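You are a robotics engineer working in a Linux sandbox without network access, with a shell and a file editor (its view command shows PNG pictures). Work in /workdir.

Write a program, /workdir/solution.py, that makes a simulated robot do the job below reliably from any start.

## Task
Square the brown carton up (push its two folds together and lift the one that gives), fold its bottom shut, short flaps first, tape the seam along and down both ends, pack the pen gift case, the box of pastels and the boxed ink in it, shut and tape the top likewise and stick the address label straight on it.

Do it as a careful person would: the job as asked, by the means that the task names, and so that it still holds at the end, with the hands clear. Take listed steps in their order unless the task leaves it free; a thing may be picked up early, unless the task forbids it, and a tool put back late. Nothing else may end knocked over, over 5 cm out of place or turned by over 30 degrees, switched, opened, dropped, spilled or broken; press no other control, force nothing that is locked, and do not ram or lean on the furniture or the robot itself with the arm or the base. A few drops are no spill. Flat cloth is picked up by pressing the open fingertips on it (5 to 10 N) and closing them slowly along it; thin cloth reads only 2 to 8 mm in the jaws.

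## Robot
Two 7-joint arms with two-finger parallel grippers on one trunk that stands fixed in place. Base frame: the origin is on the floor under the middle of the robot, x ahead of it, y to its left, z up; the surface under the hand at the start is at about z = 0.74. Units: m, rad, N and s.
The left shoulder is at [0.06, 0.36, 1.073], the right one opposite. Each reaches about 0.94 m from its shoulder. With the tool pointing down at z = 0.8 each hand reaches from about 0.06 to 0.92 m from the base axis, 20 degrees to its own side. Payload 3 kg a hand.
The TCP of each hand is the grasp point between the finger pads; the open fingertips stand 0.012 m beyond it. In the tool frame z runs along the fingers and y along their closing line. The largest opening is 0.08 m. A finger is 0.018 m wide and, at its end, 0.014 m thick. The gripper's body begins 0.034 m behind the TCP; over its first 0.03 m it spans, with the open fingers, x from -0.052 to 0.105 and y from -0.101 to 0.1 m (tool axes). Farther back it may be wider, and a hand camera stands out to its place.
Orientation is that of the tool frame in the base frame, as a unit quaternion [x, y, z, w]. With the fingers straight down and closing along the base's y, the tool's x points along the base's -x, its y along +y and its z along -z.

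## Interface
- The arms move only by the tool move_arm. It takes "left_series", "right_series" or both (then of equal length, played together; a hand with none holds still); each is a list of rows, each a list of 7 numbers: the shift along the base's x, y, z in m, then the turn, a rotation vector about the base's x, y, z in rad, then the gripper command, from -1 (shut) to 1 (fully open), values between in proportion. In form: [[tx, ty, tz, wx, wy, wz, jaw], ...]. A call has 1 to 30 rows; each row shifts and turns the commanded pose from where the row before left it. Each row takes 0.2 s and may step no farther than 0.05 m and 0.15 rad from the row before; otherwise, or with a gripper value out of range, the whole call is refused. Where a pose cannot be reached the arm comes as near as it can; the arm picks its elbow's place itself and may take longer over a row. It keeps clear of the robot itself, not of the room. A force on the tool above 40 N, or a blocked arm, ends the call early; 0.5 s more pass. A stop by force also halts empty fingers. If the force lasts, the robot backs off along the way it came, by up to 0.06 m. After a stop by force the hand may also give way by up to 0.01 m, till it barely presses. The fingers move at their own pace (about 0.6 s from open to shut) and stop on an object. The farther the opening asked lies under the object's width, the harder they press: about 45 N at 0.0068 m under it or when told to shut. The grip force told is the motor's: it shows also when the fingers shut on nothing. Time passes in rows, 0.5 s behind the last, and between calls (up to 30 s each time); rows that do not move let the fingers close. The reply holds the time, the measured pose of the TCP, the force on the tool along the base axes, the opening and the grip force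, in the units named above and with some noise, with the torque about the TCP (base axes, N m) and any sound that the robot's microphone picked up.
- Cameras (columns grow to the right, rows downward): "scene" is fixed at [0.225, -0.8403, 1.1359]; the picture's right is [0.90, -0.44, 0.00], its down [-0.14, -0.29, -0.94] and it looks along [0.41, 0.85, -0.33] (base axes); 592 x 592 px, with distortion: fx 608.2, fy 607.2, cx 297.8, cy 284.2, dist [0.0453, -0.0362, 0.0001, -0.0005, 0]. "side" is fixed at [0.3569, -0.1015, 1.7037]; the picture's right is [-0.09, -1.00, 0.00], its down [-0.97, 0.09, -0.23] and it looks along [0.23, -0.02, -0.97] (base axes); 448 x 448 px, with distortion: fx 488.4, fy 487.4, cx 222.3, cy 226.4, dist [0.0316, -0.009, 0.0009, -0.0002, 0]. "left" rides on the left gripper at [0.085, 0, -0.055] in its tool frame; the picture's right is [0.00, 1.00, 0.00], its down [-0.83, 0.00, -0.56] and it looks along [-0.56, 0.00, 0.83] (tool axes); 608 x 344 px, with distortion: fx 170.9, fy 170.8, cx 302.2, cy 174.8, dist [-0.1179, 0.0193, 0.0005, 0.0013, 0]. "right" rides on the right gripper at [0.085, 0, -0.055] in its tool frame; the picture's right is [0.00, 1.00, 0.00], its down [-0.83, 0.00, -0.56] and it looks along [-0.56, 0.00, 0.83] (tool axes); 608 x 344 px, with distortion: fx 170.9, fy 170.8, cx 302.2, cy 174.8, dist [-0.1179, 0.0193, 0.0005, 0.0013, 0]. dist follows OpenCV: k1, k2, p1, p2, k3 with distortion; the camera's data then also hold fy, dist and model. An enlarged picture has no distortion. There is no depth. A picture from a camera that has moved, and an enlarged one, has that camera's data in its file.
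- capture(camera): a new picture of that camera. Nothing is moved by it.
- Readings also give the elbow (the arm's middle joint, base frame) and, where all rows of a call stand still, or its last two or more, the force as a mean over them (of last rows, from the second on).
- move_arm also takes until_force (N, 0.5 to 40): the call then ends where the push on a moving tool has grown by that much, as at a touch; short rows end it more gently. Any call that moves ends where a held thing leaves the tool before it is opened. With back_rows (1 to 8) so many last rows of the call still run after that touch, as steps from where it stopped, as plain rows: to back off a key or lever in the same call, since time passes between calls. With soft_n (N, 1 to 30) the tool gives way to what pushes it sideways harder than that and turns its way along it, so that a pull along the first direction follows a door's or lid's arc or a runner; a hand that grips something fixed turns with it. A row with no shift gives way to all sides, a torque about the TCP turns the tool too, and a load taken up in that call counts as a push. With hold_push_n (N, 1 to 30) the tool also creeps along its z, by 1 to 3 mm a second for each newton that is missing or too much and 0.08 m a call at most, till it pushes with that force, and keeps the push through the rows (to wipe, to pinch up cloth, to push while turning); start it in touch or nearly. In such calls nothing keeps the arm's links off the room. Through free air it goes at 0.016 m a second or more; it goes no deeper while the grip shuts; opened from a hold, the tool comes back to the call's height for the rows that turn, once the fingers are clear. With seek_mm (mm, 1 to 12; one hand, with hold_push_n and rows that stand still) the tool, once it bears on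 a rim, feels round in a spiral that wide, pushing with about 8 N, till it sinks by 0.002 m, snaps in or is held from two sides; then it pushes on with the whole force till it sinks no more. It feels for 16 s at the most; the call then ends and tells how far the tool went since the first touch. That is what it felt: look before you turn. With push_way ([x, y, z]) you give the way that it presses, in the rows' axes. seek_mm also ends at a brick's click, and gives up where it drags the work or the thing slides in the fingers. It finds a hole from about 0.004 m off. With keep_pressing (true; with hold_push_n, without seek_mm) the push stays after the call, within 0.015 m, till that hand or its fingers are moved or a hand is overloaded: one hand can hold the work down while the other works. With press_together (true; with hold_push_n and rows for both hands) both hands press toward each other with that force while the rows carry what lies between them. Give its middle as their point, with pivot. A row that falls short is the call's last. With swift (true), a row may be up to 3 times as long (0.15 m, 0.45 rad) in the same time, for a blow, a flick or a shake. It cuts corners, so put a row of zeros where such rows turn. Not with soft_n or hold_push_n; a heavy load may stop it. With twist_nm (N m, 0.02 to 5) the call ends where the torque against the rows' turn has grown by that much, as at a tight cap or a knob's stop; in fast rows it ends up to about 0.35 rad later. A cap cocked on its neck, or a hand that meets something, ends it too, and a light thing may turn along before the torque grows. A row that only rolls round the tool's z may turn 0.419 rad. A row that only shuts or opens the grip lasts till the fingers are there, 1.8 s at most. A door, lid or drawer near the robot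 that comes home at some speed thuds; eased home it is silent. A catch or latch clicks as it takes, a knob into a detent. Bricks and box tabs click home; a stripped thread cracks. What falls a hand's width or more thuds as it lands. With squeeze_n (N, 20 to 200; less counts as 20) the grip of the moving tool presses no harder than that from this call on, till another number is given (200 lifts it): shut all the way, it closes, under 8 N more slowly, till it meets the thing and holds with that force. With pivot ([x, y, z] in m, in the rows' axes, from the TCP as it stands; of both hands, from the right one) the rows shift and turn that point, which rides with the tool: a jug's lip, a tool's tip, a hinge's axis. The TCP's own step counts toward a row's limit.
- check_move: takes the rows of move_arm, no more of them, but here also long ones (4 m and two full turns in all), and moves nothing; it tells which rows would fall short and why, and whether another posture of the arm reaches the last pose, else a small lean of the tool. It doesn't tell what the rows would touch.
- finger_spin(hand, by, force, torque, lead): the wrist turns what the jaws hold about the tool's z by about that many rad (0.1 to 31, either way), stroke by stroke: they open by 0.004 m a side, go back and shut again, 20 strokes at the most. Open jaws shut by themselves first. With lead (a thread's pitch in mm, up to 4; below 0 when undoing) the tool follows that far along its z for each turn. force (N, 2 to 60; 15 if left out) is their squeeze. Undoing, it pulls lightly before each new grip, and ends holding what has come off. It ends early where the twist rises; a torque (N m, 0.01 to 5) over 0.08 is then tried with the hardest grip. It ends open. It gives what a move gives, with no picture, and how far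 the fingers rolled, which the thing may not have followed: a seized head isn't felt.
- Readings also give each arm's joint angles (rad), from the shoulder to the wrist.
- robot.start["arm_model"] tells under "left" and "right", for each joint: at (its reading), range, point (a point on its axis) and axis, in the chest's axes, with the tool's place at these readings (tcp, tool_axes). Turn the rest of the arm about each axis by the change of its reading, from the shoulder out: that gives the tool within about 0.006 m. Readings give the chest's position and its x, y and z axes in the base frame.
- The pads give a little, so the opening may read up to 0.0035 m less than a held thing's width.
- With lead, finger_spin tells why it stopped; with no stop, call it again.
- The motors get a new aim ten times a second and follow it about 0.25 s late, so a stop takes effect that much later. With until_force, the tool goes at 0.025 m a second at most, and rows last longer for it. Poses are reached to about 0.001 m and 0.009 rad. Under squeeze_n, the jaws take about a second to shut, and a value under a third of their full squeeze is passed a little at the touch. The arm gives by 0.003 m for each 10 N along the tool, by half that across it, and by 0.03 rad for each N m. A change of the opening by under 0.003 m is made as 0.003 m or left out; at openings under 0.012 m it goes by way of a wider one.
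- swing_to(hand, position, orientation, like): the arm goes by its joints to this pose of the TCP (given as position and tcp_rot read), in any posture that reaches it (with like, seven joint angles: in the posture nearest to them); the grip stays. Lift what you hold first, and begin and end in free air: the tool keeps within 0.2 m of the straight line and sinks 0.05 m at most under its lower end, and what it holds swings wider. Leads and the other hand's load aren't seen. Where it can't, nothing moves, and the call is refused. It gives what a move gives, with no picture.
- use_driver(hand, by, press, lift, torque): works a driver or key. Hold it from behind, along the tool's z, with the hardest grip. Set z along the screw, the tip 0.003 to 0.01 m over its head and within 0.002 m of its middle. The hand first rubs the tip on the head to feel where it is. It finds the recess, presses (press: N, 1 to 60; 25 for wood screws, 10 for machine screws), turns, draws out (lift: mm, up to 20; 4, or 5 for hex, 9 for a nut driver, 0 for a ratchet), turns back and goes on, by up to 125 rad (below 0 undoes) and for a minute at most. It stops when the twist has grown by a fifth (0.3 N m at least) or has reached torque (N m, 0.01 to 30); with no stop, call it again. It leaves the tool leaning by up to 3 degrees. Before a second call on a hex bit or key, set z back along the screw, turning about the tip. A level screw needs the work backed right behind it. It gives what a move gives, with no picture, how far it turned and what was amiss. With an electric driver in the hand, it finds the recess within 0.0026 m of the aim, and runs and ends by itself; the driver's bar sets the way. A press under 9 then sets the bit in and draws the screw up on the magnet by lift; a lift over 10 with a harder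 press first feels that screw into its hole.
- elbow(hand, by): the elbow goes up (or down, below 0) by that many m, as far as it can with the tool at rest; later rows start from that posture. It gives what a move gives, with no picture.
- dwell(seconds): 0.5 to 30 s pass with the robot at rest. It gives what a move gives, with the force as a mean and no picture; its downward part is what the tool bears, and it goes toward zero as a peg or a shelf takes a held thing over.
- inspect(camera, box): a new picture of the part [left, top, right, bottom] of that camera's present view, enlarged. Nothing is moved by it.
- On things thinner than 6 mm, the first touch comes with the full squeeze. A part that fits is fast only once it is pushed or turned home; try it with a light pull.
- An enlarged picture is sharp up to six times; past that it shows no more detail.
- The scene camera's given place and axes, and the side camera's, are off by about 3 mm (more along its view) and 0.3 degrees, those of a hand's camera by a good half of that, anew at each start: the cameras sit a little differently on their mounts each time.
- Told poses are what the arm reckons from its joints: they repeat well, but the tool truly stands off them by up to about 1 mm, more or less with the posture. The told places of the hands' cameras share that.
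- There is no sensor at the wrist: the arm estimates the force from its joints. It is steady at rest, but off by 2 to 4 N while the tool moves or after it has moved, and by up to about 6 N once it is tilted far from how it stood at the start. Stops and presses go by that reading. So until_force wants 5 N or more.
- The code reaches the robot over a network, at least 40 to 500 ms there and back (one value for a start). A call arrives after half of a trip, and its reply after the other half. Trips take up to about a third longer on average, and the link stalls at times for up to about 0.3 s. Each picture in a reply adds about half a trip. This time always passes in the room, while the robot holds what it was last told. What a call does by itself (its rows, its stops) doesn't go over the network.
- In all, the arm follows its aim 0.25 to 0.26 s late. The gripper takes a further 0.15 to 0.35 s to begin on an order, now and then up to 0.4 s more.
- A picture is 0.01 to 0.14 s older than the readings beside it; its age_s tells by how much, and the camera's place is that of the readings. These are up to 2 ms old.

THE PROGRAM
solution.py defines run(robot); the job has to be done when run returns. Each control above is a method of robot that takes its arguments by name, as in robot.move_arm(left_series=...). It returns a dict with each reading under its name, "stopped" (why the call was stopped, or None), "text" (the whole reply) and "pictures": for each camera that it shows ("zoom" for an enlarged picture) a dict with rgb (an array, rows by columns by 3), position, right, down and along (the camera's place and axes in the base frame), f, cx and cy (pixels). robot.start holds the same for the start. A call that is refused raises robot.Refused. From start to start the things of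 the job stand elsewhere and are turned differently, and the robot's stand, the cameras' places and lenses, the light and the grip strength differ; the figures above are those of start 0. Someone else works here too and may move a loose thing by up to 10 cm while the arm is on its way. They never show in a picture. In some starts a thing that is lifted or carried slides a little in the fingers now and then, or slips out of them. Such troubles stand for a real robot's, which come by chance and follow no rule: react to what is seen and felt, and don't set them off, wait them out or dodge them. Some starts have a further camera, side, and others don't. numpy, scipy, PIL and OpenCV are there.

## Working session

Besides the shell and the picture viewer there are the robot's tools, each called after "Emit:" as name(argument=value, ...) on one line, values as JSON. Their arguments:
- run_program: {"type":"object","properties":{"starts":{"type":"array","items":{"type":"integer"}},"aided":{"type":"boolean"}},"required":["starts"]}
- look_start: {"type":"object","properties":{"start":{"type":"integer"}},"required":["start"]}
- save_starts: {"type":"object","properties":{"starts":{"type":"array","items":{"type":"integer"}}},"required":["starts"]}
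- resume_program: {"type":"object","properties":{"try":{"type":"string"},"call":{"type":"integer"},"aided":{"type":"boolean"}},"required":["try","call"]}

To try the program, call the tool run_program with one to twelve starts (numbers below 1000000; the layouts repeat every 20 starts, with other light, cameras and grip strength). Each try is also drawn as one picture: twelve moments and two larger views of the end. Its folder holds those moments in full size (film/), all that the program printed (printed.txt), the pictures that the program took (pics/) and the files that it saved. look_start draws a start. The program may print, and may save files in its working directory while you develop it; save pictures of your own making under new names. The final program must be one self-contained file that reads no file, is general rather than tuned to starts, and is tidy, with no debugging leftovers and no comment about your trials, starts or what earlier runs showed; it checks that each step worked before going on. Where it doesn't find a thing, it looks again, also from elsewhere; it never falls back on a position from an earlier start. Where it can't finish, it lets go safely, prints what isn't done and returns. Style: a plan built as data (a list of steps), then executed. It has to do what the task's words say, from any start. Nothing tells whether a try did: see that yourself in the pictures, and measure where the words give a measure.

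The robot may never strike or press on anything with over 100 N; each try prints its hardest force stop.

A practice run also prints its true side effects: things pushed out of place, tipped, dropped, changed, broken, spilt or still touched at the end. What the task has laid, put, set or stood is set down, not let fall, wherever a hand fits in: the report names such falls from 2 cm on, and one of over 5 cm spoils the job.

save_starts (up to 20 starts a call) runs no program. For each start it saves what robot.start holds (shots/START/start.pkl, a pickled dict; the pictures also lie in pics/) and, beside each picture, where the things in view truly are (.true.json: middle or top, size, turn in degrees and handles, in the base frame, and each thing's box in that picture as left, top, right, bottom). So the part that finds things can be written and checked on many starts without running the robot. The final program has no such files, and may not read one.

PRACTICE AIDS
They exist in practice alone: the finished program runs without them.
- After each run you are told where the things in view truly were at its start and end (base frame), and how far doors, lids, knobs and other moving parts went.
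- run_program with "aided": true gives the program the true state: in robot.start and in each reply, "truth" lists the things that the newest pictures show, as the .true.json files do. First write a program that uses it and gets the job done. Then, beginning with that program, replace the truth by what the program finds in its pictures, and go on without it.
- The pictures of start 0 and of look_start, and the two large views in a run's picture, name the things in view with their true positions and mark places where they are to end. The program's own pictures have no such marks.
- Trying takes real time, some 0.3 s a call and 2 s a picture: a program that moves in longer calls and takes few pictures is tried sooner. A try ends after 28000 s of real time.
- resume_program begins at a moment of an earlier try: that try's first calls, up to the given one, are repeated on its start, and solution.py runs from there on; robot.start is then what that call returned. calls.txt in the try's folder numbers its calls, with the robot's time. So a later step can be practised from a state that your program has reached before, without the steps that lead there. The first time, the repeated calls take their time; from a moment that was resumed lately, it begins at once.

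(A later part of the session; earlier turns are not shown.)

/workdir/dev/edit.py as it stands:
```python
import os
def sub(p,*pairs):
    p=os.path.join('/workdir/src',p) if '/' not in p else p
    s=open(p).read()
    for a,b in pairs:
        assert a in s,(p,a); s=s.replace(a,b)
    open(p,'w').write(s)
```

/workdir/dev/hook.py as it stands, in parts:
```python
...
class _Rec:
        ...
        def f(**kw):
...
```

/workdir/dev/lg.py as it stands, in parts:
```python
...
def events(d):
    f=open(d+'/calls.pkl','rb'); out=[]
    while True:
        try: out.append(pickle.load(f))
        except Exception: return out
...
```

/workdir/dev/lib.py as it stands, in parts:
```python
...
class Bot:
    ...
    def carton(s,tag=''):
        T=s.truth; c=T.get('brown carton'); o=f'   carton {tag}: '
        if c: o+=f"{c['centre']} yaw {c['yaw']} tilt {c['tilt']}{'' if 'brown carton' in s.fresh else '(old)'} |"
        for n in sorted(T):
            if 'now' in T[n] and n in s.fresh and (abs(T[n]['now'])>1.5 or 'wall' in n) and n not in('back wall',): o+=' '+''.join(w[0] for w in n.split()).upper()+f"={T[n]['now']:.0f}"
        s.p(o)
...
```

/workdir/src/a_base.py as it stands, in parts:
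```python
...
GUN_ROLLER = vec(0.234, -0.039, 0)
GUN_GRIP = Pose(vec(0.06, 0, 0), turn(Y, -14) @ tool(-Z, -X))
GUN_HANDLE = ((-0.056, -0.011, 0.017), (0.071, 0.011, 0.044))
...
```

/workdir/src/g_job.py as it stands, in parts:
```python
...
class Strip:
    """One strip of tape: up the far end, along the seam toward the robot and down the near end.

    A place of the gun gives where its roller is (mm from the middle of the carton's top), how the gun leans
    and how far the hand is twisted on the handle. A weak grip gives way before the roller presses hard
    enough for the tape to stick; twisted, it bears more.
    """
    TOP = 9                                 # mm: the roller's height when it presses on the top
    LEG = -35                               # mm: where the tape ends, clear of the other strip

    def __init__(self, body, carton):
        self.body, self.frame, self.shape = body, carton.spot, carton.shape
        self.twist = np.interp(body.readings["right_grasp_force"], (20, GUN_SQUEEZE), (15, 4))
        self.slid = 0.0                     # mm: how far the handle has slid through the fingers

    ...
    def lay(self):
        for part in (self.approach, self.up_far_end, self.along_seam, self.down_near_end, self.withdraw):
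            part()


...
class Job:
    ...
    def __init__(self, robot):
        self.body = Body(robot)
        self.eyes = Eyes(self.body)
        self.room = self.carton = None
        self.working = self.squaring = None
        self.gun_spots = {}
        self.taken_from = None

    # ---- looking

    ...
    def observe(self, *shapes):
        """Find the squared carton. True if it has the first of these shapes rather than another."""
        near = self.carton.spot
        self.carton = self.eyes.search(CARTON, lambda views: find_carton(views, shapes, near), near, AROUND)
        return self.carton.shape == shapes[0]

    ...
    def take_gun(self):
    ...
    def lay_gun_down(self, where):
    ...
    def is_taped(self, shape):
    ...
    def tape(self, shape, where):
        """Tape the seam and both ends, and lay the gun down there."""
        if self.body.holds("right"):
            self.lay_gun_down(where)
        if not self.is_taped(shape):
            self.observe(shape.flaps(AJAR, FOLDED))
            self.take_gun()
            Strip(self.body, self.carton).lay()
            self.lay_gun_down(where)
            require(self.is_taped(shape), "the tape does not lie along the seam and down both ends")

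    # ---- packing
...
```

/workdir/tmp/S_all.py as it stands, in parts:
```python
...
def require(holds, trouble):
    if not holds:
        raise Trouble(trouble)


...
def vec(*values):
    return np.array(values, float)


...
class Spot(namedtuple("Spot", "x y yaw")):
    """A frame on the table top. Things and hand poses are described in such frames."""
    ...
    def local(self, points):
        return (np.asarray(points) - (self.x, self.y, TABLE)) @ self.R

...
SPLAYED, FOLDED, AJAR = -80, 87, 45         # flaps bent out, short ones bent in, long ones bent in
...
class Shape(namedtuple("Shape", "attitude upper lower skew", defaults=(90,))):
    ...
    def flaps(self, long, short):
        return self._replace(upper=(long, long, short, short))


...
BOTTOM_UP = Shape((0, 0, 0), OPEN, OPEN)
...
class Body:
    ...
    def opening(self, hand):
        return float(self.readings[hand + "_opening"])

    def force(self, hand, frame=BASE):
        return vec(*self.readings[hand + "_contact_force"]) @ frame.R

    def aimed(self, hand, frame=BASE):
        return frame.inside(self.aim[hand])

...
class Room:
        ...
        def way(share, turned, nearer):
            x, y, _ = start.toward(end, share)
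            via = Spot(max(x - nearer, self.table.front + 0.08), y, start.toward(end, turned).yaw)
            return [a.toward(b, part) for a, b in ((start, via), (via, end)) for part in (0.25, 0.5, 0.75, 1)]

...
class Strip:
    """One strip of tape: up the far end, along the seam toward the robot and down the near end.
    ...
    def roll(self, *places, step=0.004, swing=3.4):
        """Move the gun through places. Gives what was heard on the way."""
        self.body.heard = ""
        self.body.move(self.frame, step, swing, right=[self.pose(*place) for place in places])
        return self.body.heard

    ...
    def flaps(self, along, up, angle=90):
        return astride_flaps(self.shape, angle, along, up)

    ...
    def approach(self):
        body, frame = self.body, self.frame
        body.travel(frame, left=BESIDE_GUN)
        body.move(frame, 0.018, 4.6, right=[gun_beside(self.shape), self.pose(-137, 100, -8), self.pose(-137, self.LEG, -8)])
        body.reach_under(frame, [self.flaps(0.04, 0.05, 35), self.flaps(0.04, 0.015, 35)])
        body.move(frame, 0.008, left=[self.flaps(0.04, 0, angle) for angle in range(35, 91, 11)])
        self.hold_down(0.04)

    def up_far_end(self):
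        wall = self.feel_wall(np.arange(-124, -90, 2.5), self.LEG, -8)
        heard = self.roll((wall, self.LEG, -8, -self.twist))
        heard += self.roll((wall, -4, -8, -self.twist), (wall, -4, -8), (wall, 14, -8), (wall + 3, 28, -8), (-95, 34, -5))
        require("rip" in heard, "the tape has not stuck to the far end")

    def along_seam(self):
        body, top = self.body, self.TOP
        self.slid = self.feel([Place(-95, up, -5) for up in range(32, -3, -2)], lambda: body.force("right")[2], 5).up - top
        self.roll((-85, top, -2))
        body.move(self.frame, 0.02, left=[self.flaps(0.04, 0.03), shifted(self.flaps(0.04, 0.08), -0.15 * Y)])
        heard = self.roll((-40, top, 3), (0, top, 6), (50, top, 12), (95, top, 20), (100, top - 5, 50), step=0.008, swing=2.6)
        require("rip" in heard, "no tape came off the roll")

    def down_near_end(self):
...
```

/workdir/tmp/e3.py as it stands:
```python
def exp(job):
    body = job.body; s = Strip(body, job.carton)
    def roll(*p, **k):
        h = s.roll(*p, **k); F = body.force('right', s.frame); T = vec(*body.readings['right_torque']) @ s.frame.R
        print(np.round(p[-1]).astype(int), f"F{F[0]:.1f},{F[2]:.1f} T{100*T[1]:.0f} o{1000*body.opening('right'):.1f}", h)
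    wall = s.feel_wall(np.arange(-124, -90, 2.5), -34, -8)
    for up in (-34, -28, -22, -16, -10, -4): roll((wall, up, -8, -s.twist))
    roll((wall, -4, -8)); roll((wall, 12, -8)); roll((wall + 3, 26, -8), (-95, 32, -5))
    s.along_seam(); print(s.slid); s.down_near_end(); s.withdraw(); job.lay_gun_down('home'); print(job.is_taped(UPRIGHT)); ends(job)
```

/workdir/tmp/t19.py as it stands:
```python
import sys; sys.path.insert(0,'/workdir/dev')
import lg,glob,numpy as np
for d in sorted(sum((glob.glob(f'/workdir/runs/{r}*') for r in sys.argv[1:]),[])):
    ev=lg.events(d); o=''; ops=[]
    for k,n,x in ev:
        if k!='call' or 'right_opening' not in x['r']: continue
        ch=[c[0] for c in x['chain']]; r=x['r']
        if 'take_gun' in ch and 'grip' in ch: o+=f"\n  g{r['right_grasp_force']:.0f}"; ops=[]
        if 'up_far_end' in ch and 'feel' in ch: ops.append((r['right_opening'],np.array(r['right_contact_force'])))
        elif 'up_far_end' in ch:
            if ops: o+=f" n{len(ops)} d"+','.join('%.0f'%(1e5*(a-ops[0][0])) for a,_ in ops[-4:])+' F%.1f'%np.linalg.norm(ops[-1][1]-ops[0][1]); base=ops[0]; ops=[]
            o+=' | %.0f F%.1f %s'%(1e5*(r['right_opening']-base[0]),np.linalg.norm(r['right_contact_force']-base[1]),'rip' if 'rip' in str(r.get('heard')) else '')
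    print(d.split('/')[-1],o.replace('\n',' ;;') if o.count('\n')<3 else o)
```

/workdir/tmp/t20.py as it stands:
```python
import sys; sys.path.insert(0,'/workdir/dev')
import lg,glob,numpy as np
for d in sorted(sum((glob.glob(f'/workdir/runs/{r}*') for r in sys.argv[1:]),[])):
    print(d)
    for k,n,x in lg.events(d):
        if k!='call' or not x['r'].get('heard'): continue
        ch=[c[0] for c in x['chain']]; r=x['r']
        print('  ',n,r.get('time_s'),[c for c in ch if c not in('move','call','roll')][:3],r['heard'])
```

View /workdir/tmp/v.png

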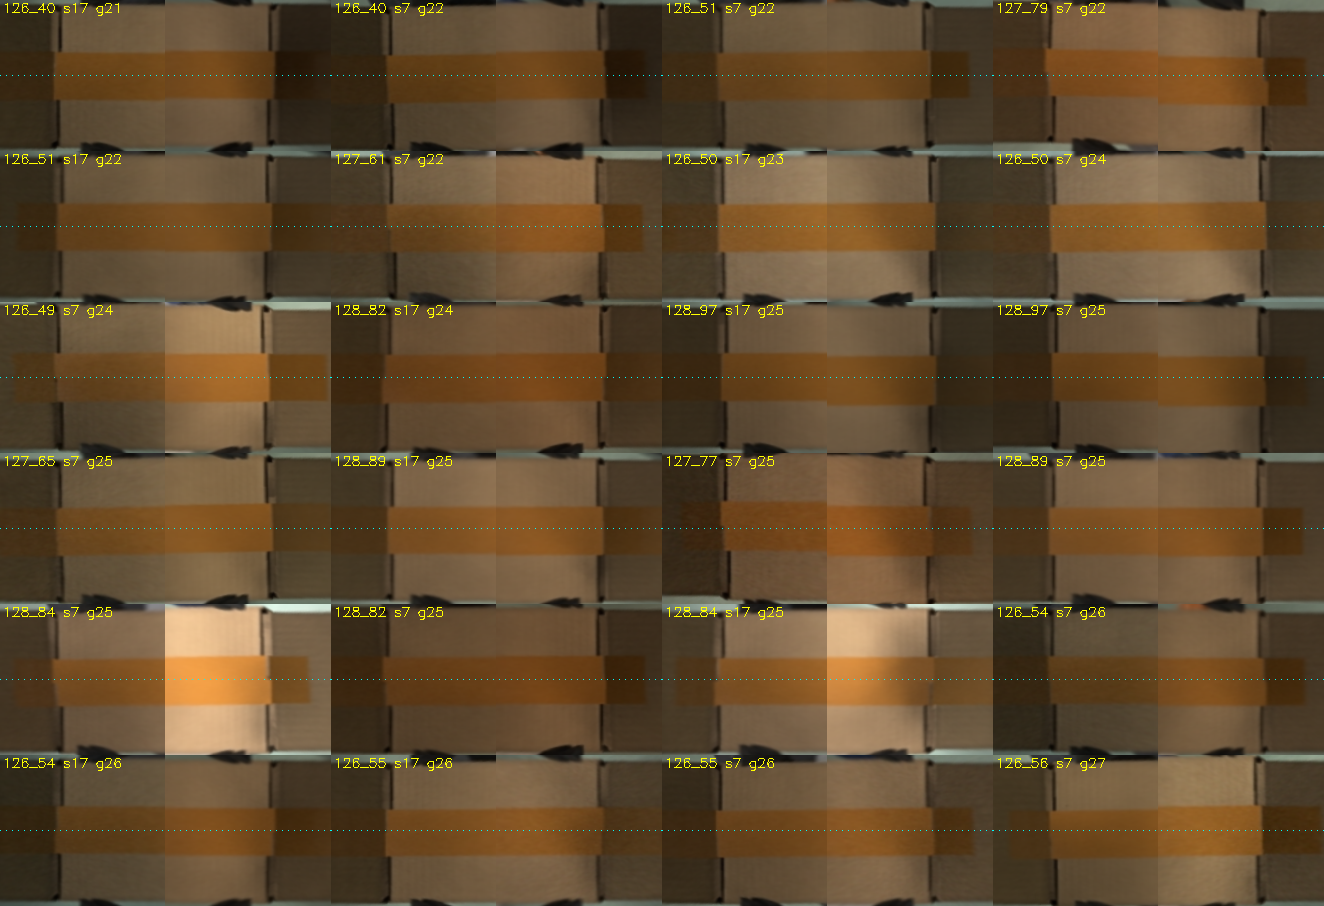

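```bash
cd /workdir && cat > tmp/e1.py <<'E'
def exp(job):
    b = job.body; rec = b.robot; f = job.carton.spot
    job.carton = job.carton._replace(spot=Spot(.465,-.258,219.7)); f = job.carton.spot
    s = Strip(b, job.carton)
    base = b.force('right', f)
    def go(*p):
        h = s.roll(p)
        T = {t['name']: t for t in rec.capture(camera='right')['truth']}
        g = T.get('blue tape gun')
        print(np.array(p), (b.force('right', f) - base).round(1), b.opening('right'), h, g and (f.local(vec(*g['centre'])) * 1000).round(1), g and (round(g['yaw'],1), round(g['tilt'],1)))
    for a in np.arange(-114, -101, 2.5): go(a, -35, -8, 0)
    for t in (2, 4, 6): go(-101.5, -35, -8, -t)
    for up in range(-31, -2, 4): go(-101.5, up, -8, -6)
    for t in (8, 10, 12, 14, 7, 0): go(-101.5, -3, -8, -t)
E
dev/go from=128_start81:7 exp=tmp/e1.py at=178; cat > tmp/t24.py <<'E'
import sys; sys.path.insert(0,'/workdir/dev')
import lg,glob,numpy as np
rows=[]
for d in sorted(sum((glob.glob(f'/workdir/runs/{r}*') for r in sys.argv[1:]),[])):
    ops=[]
    for k,n,x in lg.events(d):
        if k!='call' or 'right_opening' not in x['r']: continue
        ch=[c[0] for c in x['chain']]; r=x['r']
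        if 'take_gun' in ch and 'grip' in ch: g=r['right_grasp_force']; ops=[]; s=''
        if 'up_far_end' in ch:
            c=str(r.get('heard')).count('rip')
            s+=('.' if not c else 'r') if 'feel' in ch else f'|{c}'
            if s.count('|')==2: rows.append((round(g),d.split('/')[-1].replace('start',''),s[-8:]))
rows.sort()
for i in range(0,len(rows),6): print('   '.join('%d %s %s'%r for r in rows[i:i+6]))
E
python tmp/t24.py 126 127 128
```

```text
resume 128_start81 call 151 (7, 'tape the bottom')
21 126_40 ...r|0|2   21 128_81 ....|1|0   21 128_81 ..r.|0|0   21 128_81 ..r.|0|0   21 128_81 .r..|0|0   21 128_81 .r..|0|0
22 126_40 ....|1|2   22 126_51 ....|1|2   22 126_51 ...r|0|1   22 127_61 ...r|1|1   22 127_79 ...r|0|2   23 126_50 ....|1|1
24 126_49 ..r.|0|1   24 126_50 ..r.|1|2   24 128_82 ...r|0|2   25 127_65 ..r.|0|3   25 127_77 ..r.|0|1   25 128_82 ...r|0|2
25 128_84 ..r.|0|1   25 128_84 ..r.|0|1   25 128_89 .r..|1|1   25 128_89 .r..|1|1   25 128_97 ..r.|1|1   25 128_97 .r..|1|2
26 126_54 ...r|1|2   26 126_54 .r..|0|2   26 126_55 ..r.|1|2   26 126_55 .r..|0|3   27 126_56 ..r.|0|1   27 126_56 .r..|0|1
27 126_57 r...|0|2   28 127_62 .r..|0|2   28 128_85 r..r|0|2   28 128_86 .r..|0|1   28 128_86 .r..|0|2   28 128_99 ..r.|0|1
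28 128_99 ..r.|0|1   29 126_45 ..r.|0|2   29 126_45 r.r.|0|2   29 126_47 ..r.|0|1   29 126_47 ..rr|0|1   29 127_64 ..r.|0|1
29 127_69 ..r.|1|3   29 128_83 ..r.|0|1   29 128_85 .r..|0|1   30 127_63 r...|0|3   30 127_66 .r..|0|1   30 128_68 ....|0|1
30 128_83 ...r|0|2   30 128_98 r...|0|1   30 128_98 r...|0|1   31 127_73 r...|0|2   31 128_68 r..r|0|3   32 127_78 ..r.|0|1
32 128_93 r..r|0|2   32 128_93 r..r|0|3   33 126_52 .r..|0|1   33 126_52 .r..|0|1
```

Emit:
resume_program(try="128_start81", call=178, aided=true)

```text
start 81: the program ran to its end; ended at 483 s after 46 calls; force stops 0; side effects: parcel back bottom is still touched; parcel front bottom is still touched; parcel gun is still touched; picture: runs/134_start81/film.png
truly, at the start (base frame, m): brown carton middle [0.506, -0.248, 0.742], turned -97.0 degrees; pen gift case middle [0.371, 0.056, 0.753], turned 68.0 degrees; brown carton inside top [0.464, -0.243, 0.813], turned -97.0 degrees; box of pastels middle [0.488, -0.074, 0.752], turned 26.0 degrees; boxed ink middle [0.612, -0.114, 0.766], turned 92.0 degrees; address label middle [0.552, 0.049, 0.815], turned -82.0 degrees; brown carton back bottom flap middle [0.405, -0.376, 0.751], turned to 0.0 degrees (shut 90.0, open 0.0); brown carton back wall middle [0.489, -0.387, 0.751], turned to 178.0 degrees (shut 90.0, open 0.0); brown carton right bottom flap middle [0.405, -0.412, 0.744], turned to -0.0 degrees (shut 90.0, open 0.0); label feeder middle [0.577, 0.053, 0.777], turned -82.0 degrees; brown carton back top flap middle [0.572, -0.397, 0.751], turned to 0.0 degrees (shut 90.0, open 0.0); brown carton front bottom flap middle [0.423, -0.237, 0.742], turned to 0.0 degrees (shut 90.0, open 0.0); brown carton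 left bottom flap middle [0.431, -0.203, 0.748], turned to 0.0 degrees (shut 90.0, open 0.0); brown carton left wall middle [0.51, -0.213, 0.748], turned to 2.0 degrees (shut 90.0, open 0.0); brown carton front top flap middle [0.589, -0.258, 0.742], turned to 0.0 degrees (shut 90.0, open 0.0); brown carton left top flap middle [0.589, -0.223, 0.748], turned to 0.0 degrees (shut 90.0, open 0.0)
truly, at the end (base frame, m): brown carton middle [0.42, -0.206, 0.859], turned -141.0 degrees; pen gift case middle [0.371, 0.056, 0.753], turned 68.0 degrees; brown carton inside top [0.466, -0.261, 0.901], turned -141.0 degrees; box of pastels middle [0.455, 0.013, 0.752], turned 0.0 degrees; boxed ink middle [0.612, -0.114, 0.766], turned 92.0 degrees; address label middle [0.552, 0.049, 0.815], turned -82.0 degrees; brown carton right bottom flap middle [0.41, -0.307, 0.903], turned to 90.9 degrees (shut 90.0, open 0.0); brown carton back bottom flap middle [0.487, -0.291, 0.907], turned to 90.3 degrees (shut 90.0, open 0.0); brown carton front bottom flap middle [0.443, -0.233, 0.907], turned to 90.3 degrees (shut 90.0, open 0.0); blue tape gun middle [0.605, -0.146, 1.034], turned -85.0 degrees; brown carton right wall middle [0.382, -0.33, 0.859], turned to 88.9 degrees (shut 90.0, open 0.0); brown carton back wall middle [0.509, -0.318, 0.859], turned to 91.1 degrees (shut 90.0, open 0.0); brown carton left bottom flap middle [0.519, -0.216, 0.903], turned to 90.0 degrees (shut 90.0, open 0.0); brown carton right top flap middle [0.382, -0.33, 0.779], turned to -0.0 degrees (shut 90.0, open 0.0); brown carton left wall middle [0.547, -0.194, 0.859], turned to 88.9 degrees (shut 90.0, open 0.0); brown carton back top flap middle [0.509, -0.318, 0.775], turned to 1.2 degrees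 (shut 90.0, open 0.0)
truly, parts that move: brown carton back bottom flap turns from 90 (shut) to 0 (open) degrees: 0 at the start, 0 to 90.3 on the way, 90.3 at the end; brown carton back wall turns from 90 (shut) to 0 (open) degrees: 178 at the start, 91.1 to 178 on the way, 91.1 at the end; brown carton right bottom flap turns from 90 (shut) to 0 (open) degrees: -0 at the start, -0 to 90.9 on the way, 90.9 at the end; brown carton back top flap turns from 90 (shut) to 0 (open) degrees: 0 at the start, 0 to 1.4 on the way, 1.2 at the end; brown carton front bottom flap turns from 90 (shut) to 0 (open) degrees: 0 at the start, 0 to 90.3 on the way, 90.3 at the end; brown carton left bottom flap turns from 90 (shut) to 0 (open) degrees: 0 at the start, 0 to 90 on the way, 90 at the end; brown carton left wall turns from 90 (shut) to 0 (open) degrees: 2 at the start, 2 to 88.9 on the way, 88.9 at the end; brown carton front top flap turns from 90 (shut) to 0 (open) degrees: 0 at the start, 0 to 0 on the way, 0 at the end
[-114.  -35.   -8.    0.] [ 0.  -0.1  0.5] 0.022  [-190.9   -1.4  268. ] (-158.0, 92)
[-111.5  -35.    -8.     0. ] [-0.6 -1.3  1.7] 0.022  [-188.1   -1.1  268. ] (-158.0, 92)
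[-109.  -35.   -8.    0.] [-3.1 -2.1  0.9] 0.022  [-186.7   -1.   268. ] (-160.0, 93)
[-106.5  -35.    -8.     0. ] [-3.8 -1.6  0.1] 0.022 rip [-185.3   -0.9  269. ] (-162.0, 93)
[-104.  -35.   -8.    0.] [-5.4 -0.7  0.9] 0.022  [-183.1   -1.4  268. ] (-161.0, 92)
[-101.5  -35.    -8.     0. ] [-5.3 -1.6  1.5] 0.0224  [-180.3   -1.1  268. ] (-160.0, 92)
[-101.5  -35.    -8.    -2. ] [-4.  -1.6  1. ] 0.0232  [-181.    -0.5  268. ] (-138.0, 90)
[-101.5  -35.    -8.    -4. ] [-3.9 -2.1  0.9] 0.0236  [-180.4    0.3  267. ] (-124.0, 89)
[-101.5  -35.    -8.    -6. ] [-4.4 -1.3  1. ] 0.024  [-181.2    0.9  267. ] (-116.0, 88)
[-101.5  -31.    -8.    -6. ] [-4.3  0.   0.8] 0.0244  [-179.8    1.1  270. ] (-111.0, 87)
[-101.5  -27.    -8.    -6. ] [-4.4  0.4 -1. ] 0.0244  [-180.4    0.3  274. ] (-111.0, 87)
[-101.5  -23.    -8.    -6. ] [-3.9 -2.1 -0.5] 0.0244  [-180.4    0.3  279. ] (-111.0, 87)
[-101.5  -19.    -8.    -6. ] [-3.2 -1.2 -0.9] 0.0244  [-179.8    1.1  282. ] (-110.0, 87)
[-101.5  -15.    -8.    -6. ] [-3.7 -1.1  0. ] 0.0244 rip [-180.5    1.7  286. ] (-111.0, 87)
[-101.5  -11.    -8.    -6. ] [-2.5 -0.8 -0.6] 0.0244  [-180.5    1.7  290. ] (-111.0, 87)
[-101.5   -7.    -8.    -6. ] [-3.  -2.1  0.7] 0.0244  [-180.5    1.7  294. ] (-111.0, 87)
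[-101.5   -3.    -8.    -6. ] [-3.4 -1.4  0.5] 0.0244  [-180.5    1.7  298. ] (-111.0, 87)
[-101.5   -3.    -8.    -8. ] [-4.7 -0.9  0.9] 0.0248  [-180.5    1.7  298. ] (-102.0, 86)
[-101.5   -3.    -8.   -10. ] [-4.2 -0.7  0.5] 0.0256  [-180.5    1.7  298. ] (-95.0, 85)
[-101.5   -3.    -8.   -12. ] [-5.2 -1.1  0.7] 0.0264  [-179.9    2.5  297. ] (-88.0, 84)
[-101.5   -3.    -8.   -14. ] [-6.2 -2.4  0.2] 0.0272  [-180.7    3.1  296. ] (-84.0, 82)
[-101.5   -3.    -8.    -7. ] [-1.9 -0.7  0.4] 0.0252  [-179.3    3.3  295. ] (-82.0, 83)
[-101.5   -3.    -8.     0. ] [-0.8 -1.3  0.5] 0.0228  [-179.3    3.3  294. ] (-85.0, 83)
```

```bash
cd /workdir && python dev/lg.py 128_start97 | grep -E "observe|feel_wall|up_far|step \(7" | sed -n 8,28p | cut -c1-130; python dev/lg.py 128_start93 | grep -E "observe|feel_wall|up_far|step \(7" | sed -n 11,25p | cut -c1-130
```

```text
   115 observe True (.471,-.281,214.9) (87.5,(-3.1,-1.340))
   115 observe True (.471,-.281,214.9) (87.5,(-3.1,-1.272))
124 [265] travel:577<observe |L 470,-121,1111 F0,0,0 |R 471,-440,1110 F0,1,0
   126 observe True (.474,-.278,215.0) (87.0,(-3.2,-.361))
   126 observe True (.474,-.278,215.0) (87.0,(-3.0,-.331))
134 [293] travel:577<observe |L 473,-118,1110 F-1,-1,0 |R 474,-439,1110 F0,2,-1
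   136 observe True (.473,-.277,214.0) (86.9,(46.3,47.4))
## 136 [293] step (7, 'tape the bottom')
   136 observe True (.473,-.277,214.0) (87.0,(55.6,93.5))
   136 observe True (.473,-.277,214.0) (87.0,(46.3,47.4))
160 [340] feel:1336<feel_wall |L 440,-302,922 F0,1,18 |R 628,-173,1040 F1,4,-1 o22.0/25
161 [341] feel:1336<feel_wall |L 440,-302,922 F0,1,17 |R 626,-174,1040 F0,3,1 o22.0/25
162 [342] feel:1336<feel_wall |L 440,-302,922 F1,1,17 |R 624,-175,1040 F0,4,1 o22.0/25
163 [343] feel:1336<feel_wall |L 440,-302,922 F1,1,17 |R 622,-177,1040 F-1,4,0 o22.0/25
164 [344] feel:1336<feel_wall |L 440,-302,922 F0,1,18 |R 620,-177,1040 F-1,3,0 o22.0/25
165 [344] feel:1336<feel_wall |L 440,-302,922 F0,1,18 |R 618,-179,1040 F1,4,1 o22.0/24
166 [345] feel:1336<feel_wall |L 440,-302,922 F0,1,17 |R 616,-181,1040 F2,5,1 o22.0/25
167 [346] feel:1336<feel_wall |L 440,-302,922 F0,1,17 |R 615,-182,1040 F3,6,2 o22.0/25 heard rip
168 [347] feel:1336<feel_wall |L 440,-302,922 F0,1,17 |R 613,-183,1040 F4,6,1 o22.0/25
169 [348] feel:1336<feel_wall |L 440,-302,922 F1,0,17 |R 611,-185,1040 F4,5,1 o22.4/25
170 [349] up_far_end:1366<lay |L 440,-302,922 F0,1,18 |R 612,-185,1040 F3,7,1 o25.6/25 heard rip
   137 observe True (.490,-.266,218.0) (91.3,(2.8,-7.6))
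   137 observe True (.490,-.266,218.0) (91.3,(2.8,-7.4))
145 [354] travel:577<observe |L 491,-106,1110 F0,-1,-1 |R 491,-425,1109 F0,0,0
   147 observe True (.491,-.267,219.2) (89.4,(53.4,44.9))
## 147 [354] step (7, 'tape the bottom')
   147 observe True (.491,-.266,219.7) (90.1,(93.1,93.2))
   147 observe True (.491,-.267,219.2) (89.4,(53.4,44.9))
170 [407] feel:1336<feel_wall |L 460,-294,922 F0,0,17 |R 636,-148,1040 F1,0,-4 o22.1/32
171 [408] feel:1336<feel_wall |L 460,-294,922 F-1,-1,17 |R 634,-150,1040 F2,-1,-4 o22.1/32
172 [409] feel:1336<feel_wall |L 460,-294,922 F0,-1,17 |R 632,-152,1040 F1,0,-5 o22.1/32
173 [410] feel:1336<feel_wall |L 460,-294,922 F0,0,16 |R 631,-153,1040 F2,0,-5 o22.1/32
174 [412] feel:1336<feel_wall |L 460,-294,922 F0,-1,16 |R 629,-154,1040 F4,1,-4 o22.1/32
175 [413] feel:1336<feel_wall |L 460,-294,922 F0,-1,17 |R 627,-155,1039 F4,1,-6 o22.1/32
176 [414] feel:1336<feel_wall |L 460,-294,922 F-1,-1,17 |R 626,-157,1040 F5,3,-4 o22.1/31 heard rip
177 [415] feel:1336<feel_wall |L 460,-294,922 F0,-1,16 |R 624,-158,1040 F6,3,-4 o22.2/32
```

```bash
cd /workdir && cat > tmp/e2.py <<'E'
def exp(job):
    b = job.body; rec = b.robot; f = job.carton.spot
    job.carton = job.carton._replace(shape=BOTTOM_UP.flaps(AJAR, FOLDED))
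    s = Strip(b, job.carton); print(f, s.twist)
    base = b.force('right', f); roll = s.roll
    def spy(*p, **k):
        h = roll(*p, **k); last = (tuple(p[-1]) + (0,))[:4]
        if len(p) > 1 or h or last[3]:
            g = {t['name']: t for t in rec.capture(camera='right')['truth']}.get('blue tape gun')
            print(np.round(last, 1), (b.force('right', f) - base).round(1), b.opening('right'), h, g and (f.local(vec(*g['centre'])) * 1000).round(0), g and (round(g['yaw']), round(g['tilt'])))
        return h
    s.roll = spy
    s.up_far_end(); s.along_seam(); s.down_near_end()
E
dev/go from=128_start97:7 exp=tmp/e2.py at=159
```

```text
resume 128_start97 call 136 (7, 'tape the bottom')
```

Emit:
resume_program(try="128_start97", call=159, aided=true)

```text
start 97: the program ran to its end; ended at 405 s after 50 calls; force stops 0; side effects: parcel back bottom is still touched; parcel front bottom is still touched; parcel gun is still touched; picture: runs/135_start97/film.png
truly, at the start (base frame, m): brown carton middle [0.51, -0.223, 0.742], turned -117.0 degrees; pen gift case middle [0.316, 0.003, 0.753], turned 113.0 degrees; brown carton inside top [0.473, -0.204, 0.813], turned -117.0 degrees; box of pastels middle [0.434, 0.07, 0.752], turned 14.0 degrees; boxed ink middle [0.429, -0.05, 0.766], turned -176.0 degrees; address label middle [0.599, 0.057, 0.815], turned -82.0 degrees; brown carton back wall middle [0.446, -0.348, 0.751], turned to 178.0 degrees (shut 90.0, open 0.0); label feeder middle [0.625, 0.061, 0.777], turned -82.0 degrees; brown carton back bottom flap middle [0.371, -0.309, 0.751], turned to 0.0 degrees (shut 90.0, open 0.0); brown carton back top flap middle [0.521, -0.386, 0.751], turned to 0.0 degrees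 (shut 90.0, open 0.0); brown carton right bottom flap middle [0.359, -0.342, 0.744], turned to -0.0 degrees (shut 90.0, open 0.0); brown carton front bottom flap middle [0.436, -0.185, 0.742], turned to 0.0 degrees (shut 90.0, open 0.0); brown carton left wall middle [0.526, -0.192, 0.748], turned to 2.0 degrees (shut 90.0, open 0.0); brown carton front top flap middle [0.585, -0.262, 0.742], turned to 0.0 degrees (shut 90.0, open 0.0); brown carton left bottom flap middle [0.455, -0.156, 0.748], turned to 0.0 degrees (shut 90.0, open 0.0); brown carton left top flap middle [0.597, -0.229, 0.748], turned to 0.0 degrees (shut 90.0, open 0.0)
truly, at the end (base frame, m): brown carton middle [0.434, -0.222, 0.859], turned -146.0 degrees; pen gift case middle [0.316, 0.003, 0.753], turned 113.0 degrees; brown carton inside top [0.474, -0.281, 0.901], turned -146.0 degrees; box of pastels middle [0.434, 0.07, 0.752], turned 14.0 degrees; boxed ink middle [0.51, 0.008, 0.766], turned 180.0 degrees; address label middle [0.599, 0.057, 0.815], turned -82.0 degrees; brown carton left bottom flap middle [0.532, -0.241, 0.902], turned to 91.2 degrees (shut 90.0, open 0.0); blue tape gun middle [0.339, -0.369, 1.097], turned 33.0 degrees; brown carton left wall middle [0.562, -0.222, 0.859], turned to 89.3 degrees (shut 90.0, open 0.0); brown carton front bottom flap middle [0.454, -0.251, 0.907], turned to 90.4 degrees (shut 90.0, open 0.0); brown carton back bottom flap middle [0.493, -0.312, 0.907], turned to 90.4 degrees (shut 90.0, open 0.0); brown carton back wall middle [0.513, -0.342, 0.859], turned to 90.7 degrees (shut 90.0, open 0.0); brown carton right bottom flap middle [0.415, -0.322, 0.902], turned to 92.1 degrees (shut 90.0, open 0.0); brown carton left top flap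 middle [0.562, -0.222, 0.779], turned to 0.0 degrees (shut 90.0, open 0.0); brown carton front top flap middle [0.434, -0.222, 0.775], turned to -0.4 degrees (shut 90.0, open 0.0); brown carton back top flap middle [0.512, -0.34, 0.775], turned to 2.2 degrees (shut 90.0, open 0.0)
truly, parts that move: brown carton back wall turns from 90 (shut) to 0 (open) degrees: 178 at the start, 45 to 178 on the way, 90.7 at the end; brown carton back bottom flap turns from 90 (shut) to 0 (open) degrees: 0 at the start, -0.2 to 90.5 on the way, 90.4 at the end; brown carton back top flap turns from 90 (shut) to 0 (open) degrees: 0 at the start, -0.1 to 2.4 on the way, 2.2 at the end; brown carton right bottom flap turns from 90 (shut) to 0 (open) degrees: -0 at the start, -0 to 167.3 on the way, 92.1 at the end; brown carton front bottom flap turns from 90 (shut) to 0 (open) degrees: 0 at the start, 0 to 90.4 on the way, 90.4 at the end; brown carton left wall turns from 90 (shut) to 0 (open) degrees: 2 at the start, 2 to 135 on the way, 89.3 at the end; brown carton front top flap turns from 90 (shut) to 0 (open) degrees: 0 at the start, -0.5 to 1.1 on the way, -0.4 at the end; brown carton left bottom flap turns from 90 (shut) to 0 (open) degrees: 0 at the start, 0 to 152.5 on the way, 91.2 at the end
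Spot(x=np.float64(0.4733271302184959), y=np.float64(-0.27721049278871795), yaw=np.float64(214.04271915136752)) 9.280000000000001
[-111.5  -35.    -8.     0. ] [-2.2  0.4 -1.9] 0.022 rip [-188.   -0.  266.] (-148, 90)
[-101.5  -35.    -8.    -9.3] [-7.7 -0.2  0.1] 0.0256 rip [-180.    1.  265.] (-141, 90)
[-95  34  -5   0] [-1.8  0.6 -0.6] 0.022 rip, rip [-163.   -0.  335.] (-152, 91)
[-95  14  -5   0] [-2.8 -0.4  6.4] 0.022 rip [-164.   -0.  317.] (-151, 90)
[100   4  50   0] [-1.9  0.2  1. ] 0.0224 rip, rip, rip, rip, riprip, rip [174.   0. 308.] (34, 90)
[126   5  68   0] [-2.1  0.2 -0.7] 0.022  [238.   0. 279.] (34, 90)
[121. -10.  68.   0.] [ 0.7  1.1 -1.6] 0.022 rip [235.   0. 263.] (34, 90)
[113.5 -33.   68.    7.4] [ 7.5 -0.9  0.3] 0.0248 rip [229.   1. 239.] (33, 90)
[119.8 -35.   43.    7.4] [-0.8  1.  -1.2] 0.0252 rip [179.   1. 275.] (33, 89)
[120.8 -35.   39.    7.4] [ 1.9  0.7 -0.1] 0.0252 snap [169.   1. 279.] (33, 90)
[133.5  40.   32.    0. ] [-1.9  0.8 -1.4] 0.0236  [163.   1. 357.] (33, 90)
```

```bash
cd /workdir && python - <<'E'
import sys; sys.path.insert(0,'dev')
from edit import sub
sub('src/g_job.py',
("""    enough for the tape to stick; twisted, it bears more.
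""","""    enough for the tape to stick; twisted, it bears more, but the gun may then swing aside in it.
"""),
("""    def __init__(self, body, carton):
        self.body, self.frame, self.shape = body, carton.spot, carton.shape
        self.twist = np.interp(""","""    def __init__(self, body, carton, twisted=False):
        self.body, self.frame, self.shape = body, carton.spot, carton.shape
        self.twist = twisted * np.interp("""),
("""        self.taken_from = None

    # ---- looking""","""        self.twisted = True
        self.taken_from = None

    # ---- looking"""),
("""        if not self.is_taped(shape):
            self.observe(shape.flaps(AJAR, FOLDED))
            self.take_gun()
            Strip(self.body, self.carton).lay()
            self.lay_gun_down(where)
            require(self.is_taped(shape), "the tape does not lie along the seam and down both ends")
""","""        if self.is_taped(shape):
            return
        self.observe(shape.flaps(AJAR, FOLDED))
        self.take_gun()
        try:
            Strip(self.body, self.carton, self.twisted).lay()
            self.lay_gun_down(where)
            require(self.is_taped(shape), "the tape does not lie along the seam and down both ends")
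        except Trouble:
            self.twisted = not self.twisted
            raise
"""),
('"""Tape the seam and both ends, and lay the gun down there."""','"""Tape the seam and both ends, and lay the gun down there. A strip that fails is followed by one pressed the other way."""'))
E
dev/go from=128_start81:7 snap=2
```

```text
resume 128_start81 call 151 (7, 'tape the bottom')
```

Emit:
resume_program(try="128_start81", call=151)

```text
start 81: the program ran to its end; ended at 1868 s after 653 calls; force stops 0; side effects: none; picture: runs/136_start81/film.png
truly, at the start (base frame, m): brown carton middle [0.506, -0.248, 0.742], turned -97.0 degrees; pen gift case middle [0.371, 0.056, 0.753], turned 68.0 degrees; brown carton inside top [0.464, -0.243, 0.813], turned -97.0 degrees; box of pastels middle [0.488, -0.074, 0.752], turned 26.0 degrees; boxed ink middle [0.612, -0.114, 0.766], turned 92.0 degrees; address label middle [0.552, 0.049, 0.815], turned -82.0 degrees; brown carton back bottom flap middle [0.405, -0.376, 0.751], turned to 0.0 degrees (shut 90.0, open 0.0); brown carton back wall middle [0.489, -0.387, 0.751], turned to 178.0 degrees (shut 90.0, open 0.0); brown carton right bottom flap middle [0.405, -0.412, 0.744], turned to -0.0 degrees (shut 90.0, open 0.0); label feeder middle [0.577, 0.053, 0.777], turned -82.0 degrees; brown carton back top flap middle [0.572, -0.397, 0.751], turned to 0.0 degrees (shut 90.0, open 0.0); brown carton front bottom flap middle [0.423, -0.237, 0.742], turned to 0.0 degrees (shut 90.0, open 0.0); brown carton left bottom flap middle [0.431, -0.203, 0.748], turned to 0.0 degrees (shut 90.0, open 0.0); brown carton left wall middle [0.51, -0.213, 0.748], turned to 2.0 degrees (shut 90.0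, open 0.0); brown carton front top flap middle [0.589, -0.258, 0.742], turned to 0.0 degrees (shut 90.0, open 0.0); brown carton left top flap middle [0.589, -0.223, 0.748], turned to 0.0 degrees (shut 90.0, open 0.0)
truly, at the end (base frame, m): brown carton middle [0.439, -0.193, 0.79], turned 36.0 degrees; pen gift case middle [0.493, -0.281, 0.76], turned -133.0 degrees; brown carton inside top [0.481, -0.25, 0.748], turned 36.0 degrees; box of pastels middle [0.454, -0.246, 0.758], turned 50.0 degrees; boxed ink middle [0.477, -0.233, 0.798], turned -144.0 degrees; address label middle [0.478, -0.224, 0.84], turned -53.0 degrees; blue tape gun middle [0.547, -0.616, 0.769], turned 5.0 degrees; brown carton left top flap middle [0.426, -0.29, 0.834], turned to 90.0 degrees (shut 90.0, open 0.0); brown carton left wall middle [0.398, -0.312, 0.79], turned to 87.2 degrees (shut 90.0, open 0.0); brown carton back top flap middle [0.508, -0.276, 0.838], turned to 90.3 degrees (shut 90.0, open 0.0); label feeder middle [0.578, 0.053, 0.777], turned -82.0 degrees; brown carton back wall middle [0.529, -0.304, 0.79], turned to 92.8 degrees (shut 90.0, open 0.0); brown carton front top flap middle [0.46, -0.221, 0.838], turned to 90.3 degrees (shut 90.0, open 0.0); brown carton left bottom flap middle [0.426, -0.29, 0.745], turned to 89.7 degrees (shut 90.0, open 0.0); brown carton right top flap middle [0.542, -0.207, 0.834], turned to 90.0 degrees (shut 90.0, open 0.0)
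truly, parts that move: brown carton back bottom flap turns from 90 (shut) to 0 (open) degrees: 0 at the start, 0 to 90.4 on the way, 90 at the end; brown carton back wall turns from 90 (shut) to 0 (open) degrees: 178 at the start, 45 to 178 on the way, 92.8 at the end; brown carton right bottom flap turns from 90 (shut) to 0 (open) degrees: -0 at the start, -0 to 162.6 on the way, 89.8 at the end; brown carton back top flap turns from 90 (shut) to 0 (open) degrees: 0 at the start, -134.8 to 90.4 on the way, 90.3 at the end; brown carton front bottom flap turns from 90 (shut) to 0 (open) degrees: 0 at the start, 0 to 90.4 on the way, 90 at the end; brown carton left bottom flap turns from 90 (shut) to 0 (open) degrees: 0 at the start, 0 to 158.8 on the way, 89.7 at the end; brown carton left wall turns from 90 (shut) to 0 (open) degrees: 2 at the start, 2 to 135 on the way, 87.2 at the end; brown carton front top flap turns from 90 (shut) to 0 (open) degrees: 0 at the start, -136.1 to 90.3 on the way, 90.3 at the end
tape the bottom: the tape has not stuck to the far end
tape the bottom: the tape has not stuck to the far end
tape the bottom: the tape has not stuck to the far end
legs [[42], [37]]
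tape the top: the tape has not stuck to the far end
tape the top: the tape has not stuck to the far end
legs [[42, 61], [38, 58]]
Done.
```

```bash
cd /workdir && python tmp/t19.py 136; python tmp/t20.py 136 | cut -c1-100 | awk '{printf "%s ;", $0} END {print ""}' | sed "s/[][']//g; s/  */ /g; s/, lay, tape//g" | fold -w 220; python dev/tp.py 136
```

```text
136_start81 
  g21 n9 d0,0,0,40 F5.7 | 520 F7.1  | 0 F1.5 
  g21 n9 d0,0,0,40 F4.3 | 40 F4.3  | 0 F1.9 
  g21 n9 d0,0,0,40 F4.0 | 520 F5.5  | 0 F1.5 
  g21 n9 d0,0,0,40 F5.4 | 40 F5.3  | 0 F1.2 rip
  g21 n9 d0,0,0,40 F4.9 | 40 F5.0  | 0 F2.3 
  g21 n9 d0,0,0,40 F5.2 | 520 F5.3  | 0 F1.5 
  g21 n10 d0,0,0,40 F5.5 | 40 F5.6  | 0 F1.1 rip
/workdir/runs/136_start81 ; 185 449.5 feel, feel_wall, up_far_end rip ; 192 468.4 withdraw, back_off snap ; 288 682.0 feel, feel_wall, up_far_end rip ; 295 700.3 withdraw, back_off snap ; 339 797.2 feel, feel_wall, up_fa
r_end rip ; 342 805.1 up_far_end rip ; 354 818.9 feel, along_seam, lay rip ; 357 825.0 along_seam rip ; 358 831.9 along_seam rip, rip, rip, rip, rip ; 359 836.2 along_seam rip, rip ; 369 856.3 feel, feel_wall, down_near_
end rip ; 372 860.9 down_near_end rip ; 376 867.8 down_near_end snap ; 584 1380.5 feel, feel_wall, up_far_end rip ; 590 1397.1 withdraw, back_off snap ; 635 1494.4 feel, feel_wall, up_far_end rip ; 642 1513.7 withdraw, b
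ack_off snap ; 687 1611.9 feel, feel_wall, up_far_end rip ; 691 1620.7 up_far_end rip ; 703 1634.3 feel, along_seam, lay rip ; 707 1647.2 along_seam rip, rip, rip, rip, rip ; 708 1651.3 along_seam rip ; 709 1655.0 down_n
ear_end rip ; 715 1667.5 down_near_end rip, rip ; 718 1671.4 feel, feel_wall, down_near_end rip ; 720 1674.9 down_near_end rip ; 724 1681.9 down_near_end snap ;
21 136_start81 7   +5  +4  +5  +5
21 136_start81 17   +3  +3  +4  +4
```

View /workdir/tmp/v.png

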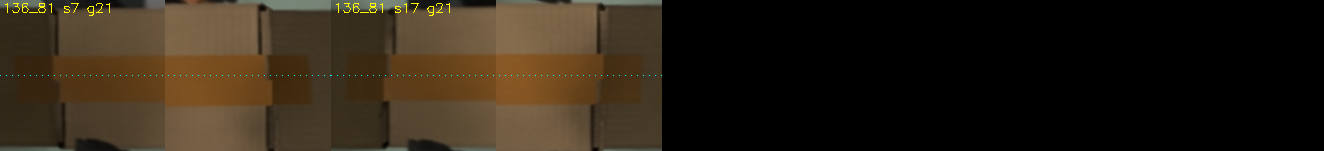

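```bash
cd /workdir && sed -i 's/^GUN_GRIP = Pose(vec(0.06, 0, 0)/GUN_GRIP = Pose(vec(0.056, 0, 0)/' src/a_base.py && python - <<'E'
s=open('/workdir/tmp/e2.py').read()
s=s.replace("s = Strip(b, job.carton); print(f, s.twist)","job.take_gun(); s = Strip(b, job.carton, True); s.approach(); print(f, s.twist, (b.aimed('right', f).p*1000).round())")
open('/workdir/tmp/e3.py','w').write(s)
E
dev/go from=128_start81:7 exp=tmp/e3.py
```

```text
resume 128_start81 call 151 (7, 'tape the bottom')
```

Emit:
resume_program(try="128_start81", call=151, aided=true)

```text
start 81: the program ran to its end; ended at 523 s after 74 calls; force stops 0; side effects: parcel back bottom is still touched; parcel front bottom is still touched; parcel gun is still touched; picture: runs/137_start81/film.png
truly, at the start (base frame, m): brown carton middle [0.506, -0.248, 0.742], turned -97.0 degrees; pen gift case middle [0.371, 0.056, 0.753], turned 68.0 degrees; brown carton inside top [0.464, -0.243, 0.813], turned -97.0 degrees; box of pastels middle [0.488, -0.074, 0.752], turned 26.0 degrees; boxed ink middle [0.612, -0.114, 0.766], turned 92.0 degrees; address label middle [0.552, 0.049, 0.815], turned -82.0 degrees; brown carton back bottom flap middle [0.405, -0.376, 0.751], turned to 0.0 degrees (shut 90.0, open 0.0); brown carton back wall middle [0.489, -0.387, 0.751], turned to 178.0 degrees (shut 90.0, open 0.0); brown carton right bottom flap middle [0.405, -0.412, 0.744], turned to -0.0 degrees (shut 90.0, open 0.0); label feeder middle [0.577, 0.053, 0.777], turned -82.0 degrees; brown carton back top flap middle [0.572, -0.397, 0.751], turned to 0.0 degrees (shut 90.0, open 0.0); brown carton front bottom flap middle [0.423, -0.237, 0.742], turned to 0.0 degrees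 (shut 90.0, open 0.0); brown carton left bottom flap middle [0.431, -0.203, 0.748], turned to 0.0 degrees (shut 90.0, open 0.0); brown carton left wall middle [0.51, -0.213, 0.748], turned to 2.0 degrees (shut 90.0, open 0.0); brown carton front top flap middle [0.589, -0.258, 0.742], turned to 0.0 degrees (shut 90.0, open 0.0); brown carton left top flap middle [0.589, -0.223, 0.748], turned to 0.0 degrees (shut 90.0, open 0.0)
truly, at the end (base frame, m): brown carton middle [0.42, -0.206, 0.859], turned -140.0 degrees; pen gift case middle [0.371, 0.056, 0.753], turned 68.0 degrees; brown carton inside top [0.466, -0.262, 0.901], turned -140.0 degrees; box of pastels middle [0.455, 0.013, 0.752], turned 0.0 degrees; boxed ink middle [0.612, -0.114, 0.766], turned 92.0 degrees; address label middle [0.552, 0.049, 0.815], turned -82.0 degrees; brown carton left bottom flap middle [0.519, -0.217, 0.903], turned to 91.0 degrees (shut 90.0, open 0.0); blue tape gun middle [0.337, -0.365, 1.096], turned 40.0 degrees; brown carton left wall middle [0.547, -0.194, 0.859], turned to 88.8 degrees (shut 90.0, open 0.0); brown carton front bottom flap middle [0.442, -0.234, 0.907], turned to 90.4 degrees (shut 90.0, open 0.0); brown carton back bottom flap middle [0.487, -0.291, 0.907], turned to 90.3 degrees (shut 90.0, open 0.0); brown carton back wall middle [0.509, -0.319, 0.859], turned to 91.2 degrees (shut 90.0, open 0.0); brown carton right bottom flap middle [0.41, -0.308, 0.903], turned to 90.9 degrees (shut 90.0, open 0.0); brown carton left top flap middle [0.547, -0.194, 0.779], turned to 0.0 degrees (shut 90.0, open 0.0); brown carton front top flap middle [0.42, -0.207, 0.775], turned to 0.3 degrees (shut 90.0, open 0.0); brown carton back top flap middle [0.509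, -0.318, 0.775], turned to 1.3 degrees (shut 90.0, open 0.0)
truly, parts that move: brown carton back bottom flap turns from 90 (shut) to 0 (open) degrees: 0 at the start, 0 to 90.3 on the way, 90.3 at the end; brown carton back wall turns from 90 (shut) to 0 (open) degrees: 178 at the start, 91.1 to 178 on the way, 91.2 at the end; brown carton right bottom flap turns from 90 (shut) to 0 (open) degrees: -0 at the start, -0 to 91 on the way, 90.9 at the end; brown carton back top flap turns from 90 (shut) to 0 (open) degrees: 0 at the start, 0 to 1.4 on the way, 1.3 at the end; brown carton front bottom flap turns from 90 (shut) to 0 (open) degrees: 0 at the start, 0 to 90.4 on the way, 90.4 at the end; brown carton left bottom flap turns from 90 (shut) to 0 (open) degrees: 0 at the start, 0 to 91 on the way, 91 at the end; brown carton left wall turns from 90 (shut) to 0 (open) degrees: 2 at the start, 2 to 88.9 on the way, 88.8 at the end; brown carton front top flap turns from 90 (shut) to 0 (open) degrees: 0 at the start, 0 to 1.5 on the way, 0.3 at the end
Spot(x=np.float64(0.4645854423999171), y=np.float64(-0.25839697413134144), yaw=np.float64(219.72832305056235)) 13.79 [-202.    0.  304.]
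[-104.   -35.    -8.   -13.8] [-6.1 -0.4 -0.4] 0.0268 rip [-183.    1.  268.] (-122, 88)
[-95  34  -5   0] [-0.2 -1.  -0.4] 0.022 rip [-164.    1.  337.] (-128, 89)
[-95  12  -5   0] [-0.4 -0.   5.7] 0.022 rip [-163.    1.  317.] (-129, 89)
[100   4  50   0] [-0.8  1.2  3.8] 0.0224 rip, rip, rip, rip, riprip [173.   1. 308.] (39, 89)
[126   5  68   0] [ 0.1  0.  -0.6] 0.022  [237.   1. 278.] (39, 90)
[121. -10.  68.   0.] [ 5.3 -0.2  0.9] 0.022 rip [233.   1. 262.] (38, 90)
[118.5 -33.   68.   11. ] [ 5.  -0.7 -0.2] 0.026 rip [231.   1. 239.] (38, 90)
[124.8 -35.   43.   11. ] [0.9 0.7 0.1] 0.026  [182.   2. 275.] (38, 89)
[125.8 -35.   39.   11. ] [3.9 0.4 0.2] 0.026 snap [173.   2. 279.] (37, 89)
[138.5  40.   32.    0. ] [ 0.1 -0.5 -0.8] 0.0224  [166.   0. 356.] (40, 90)
```

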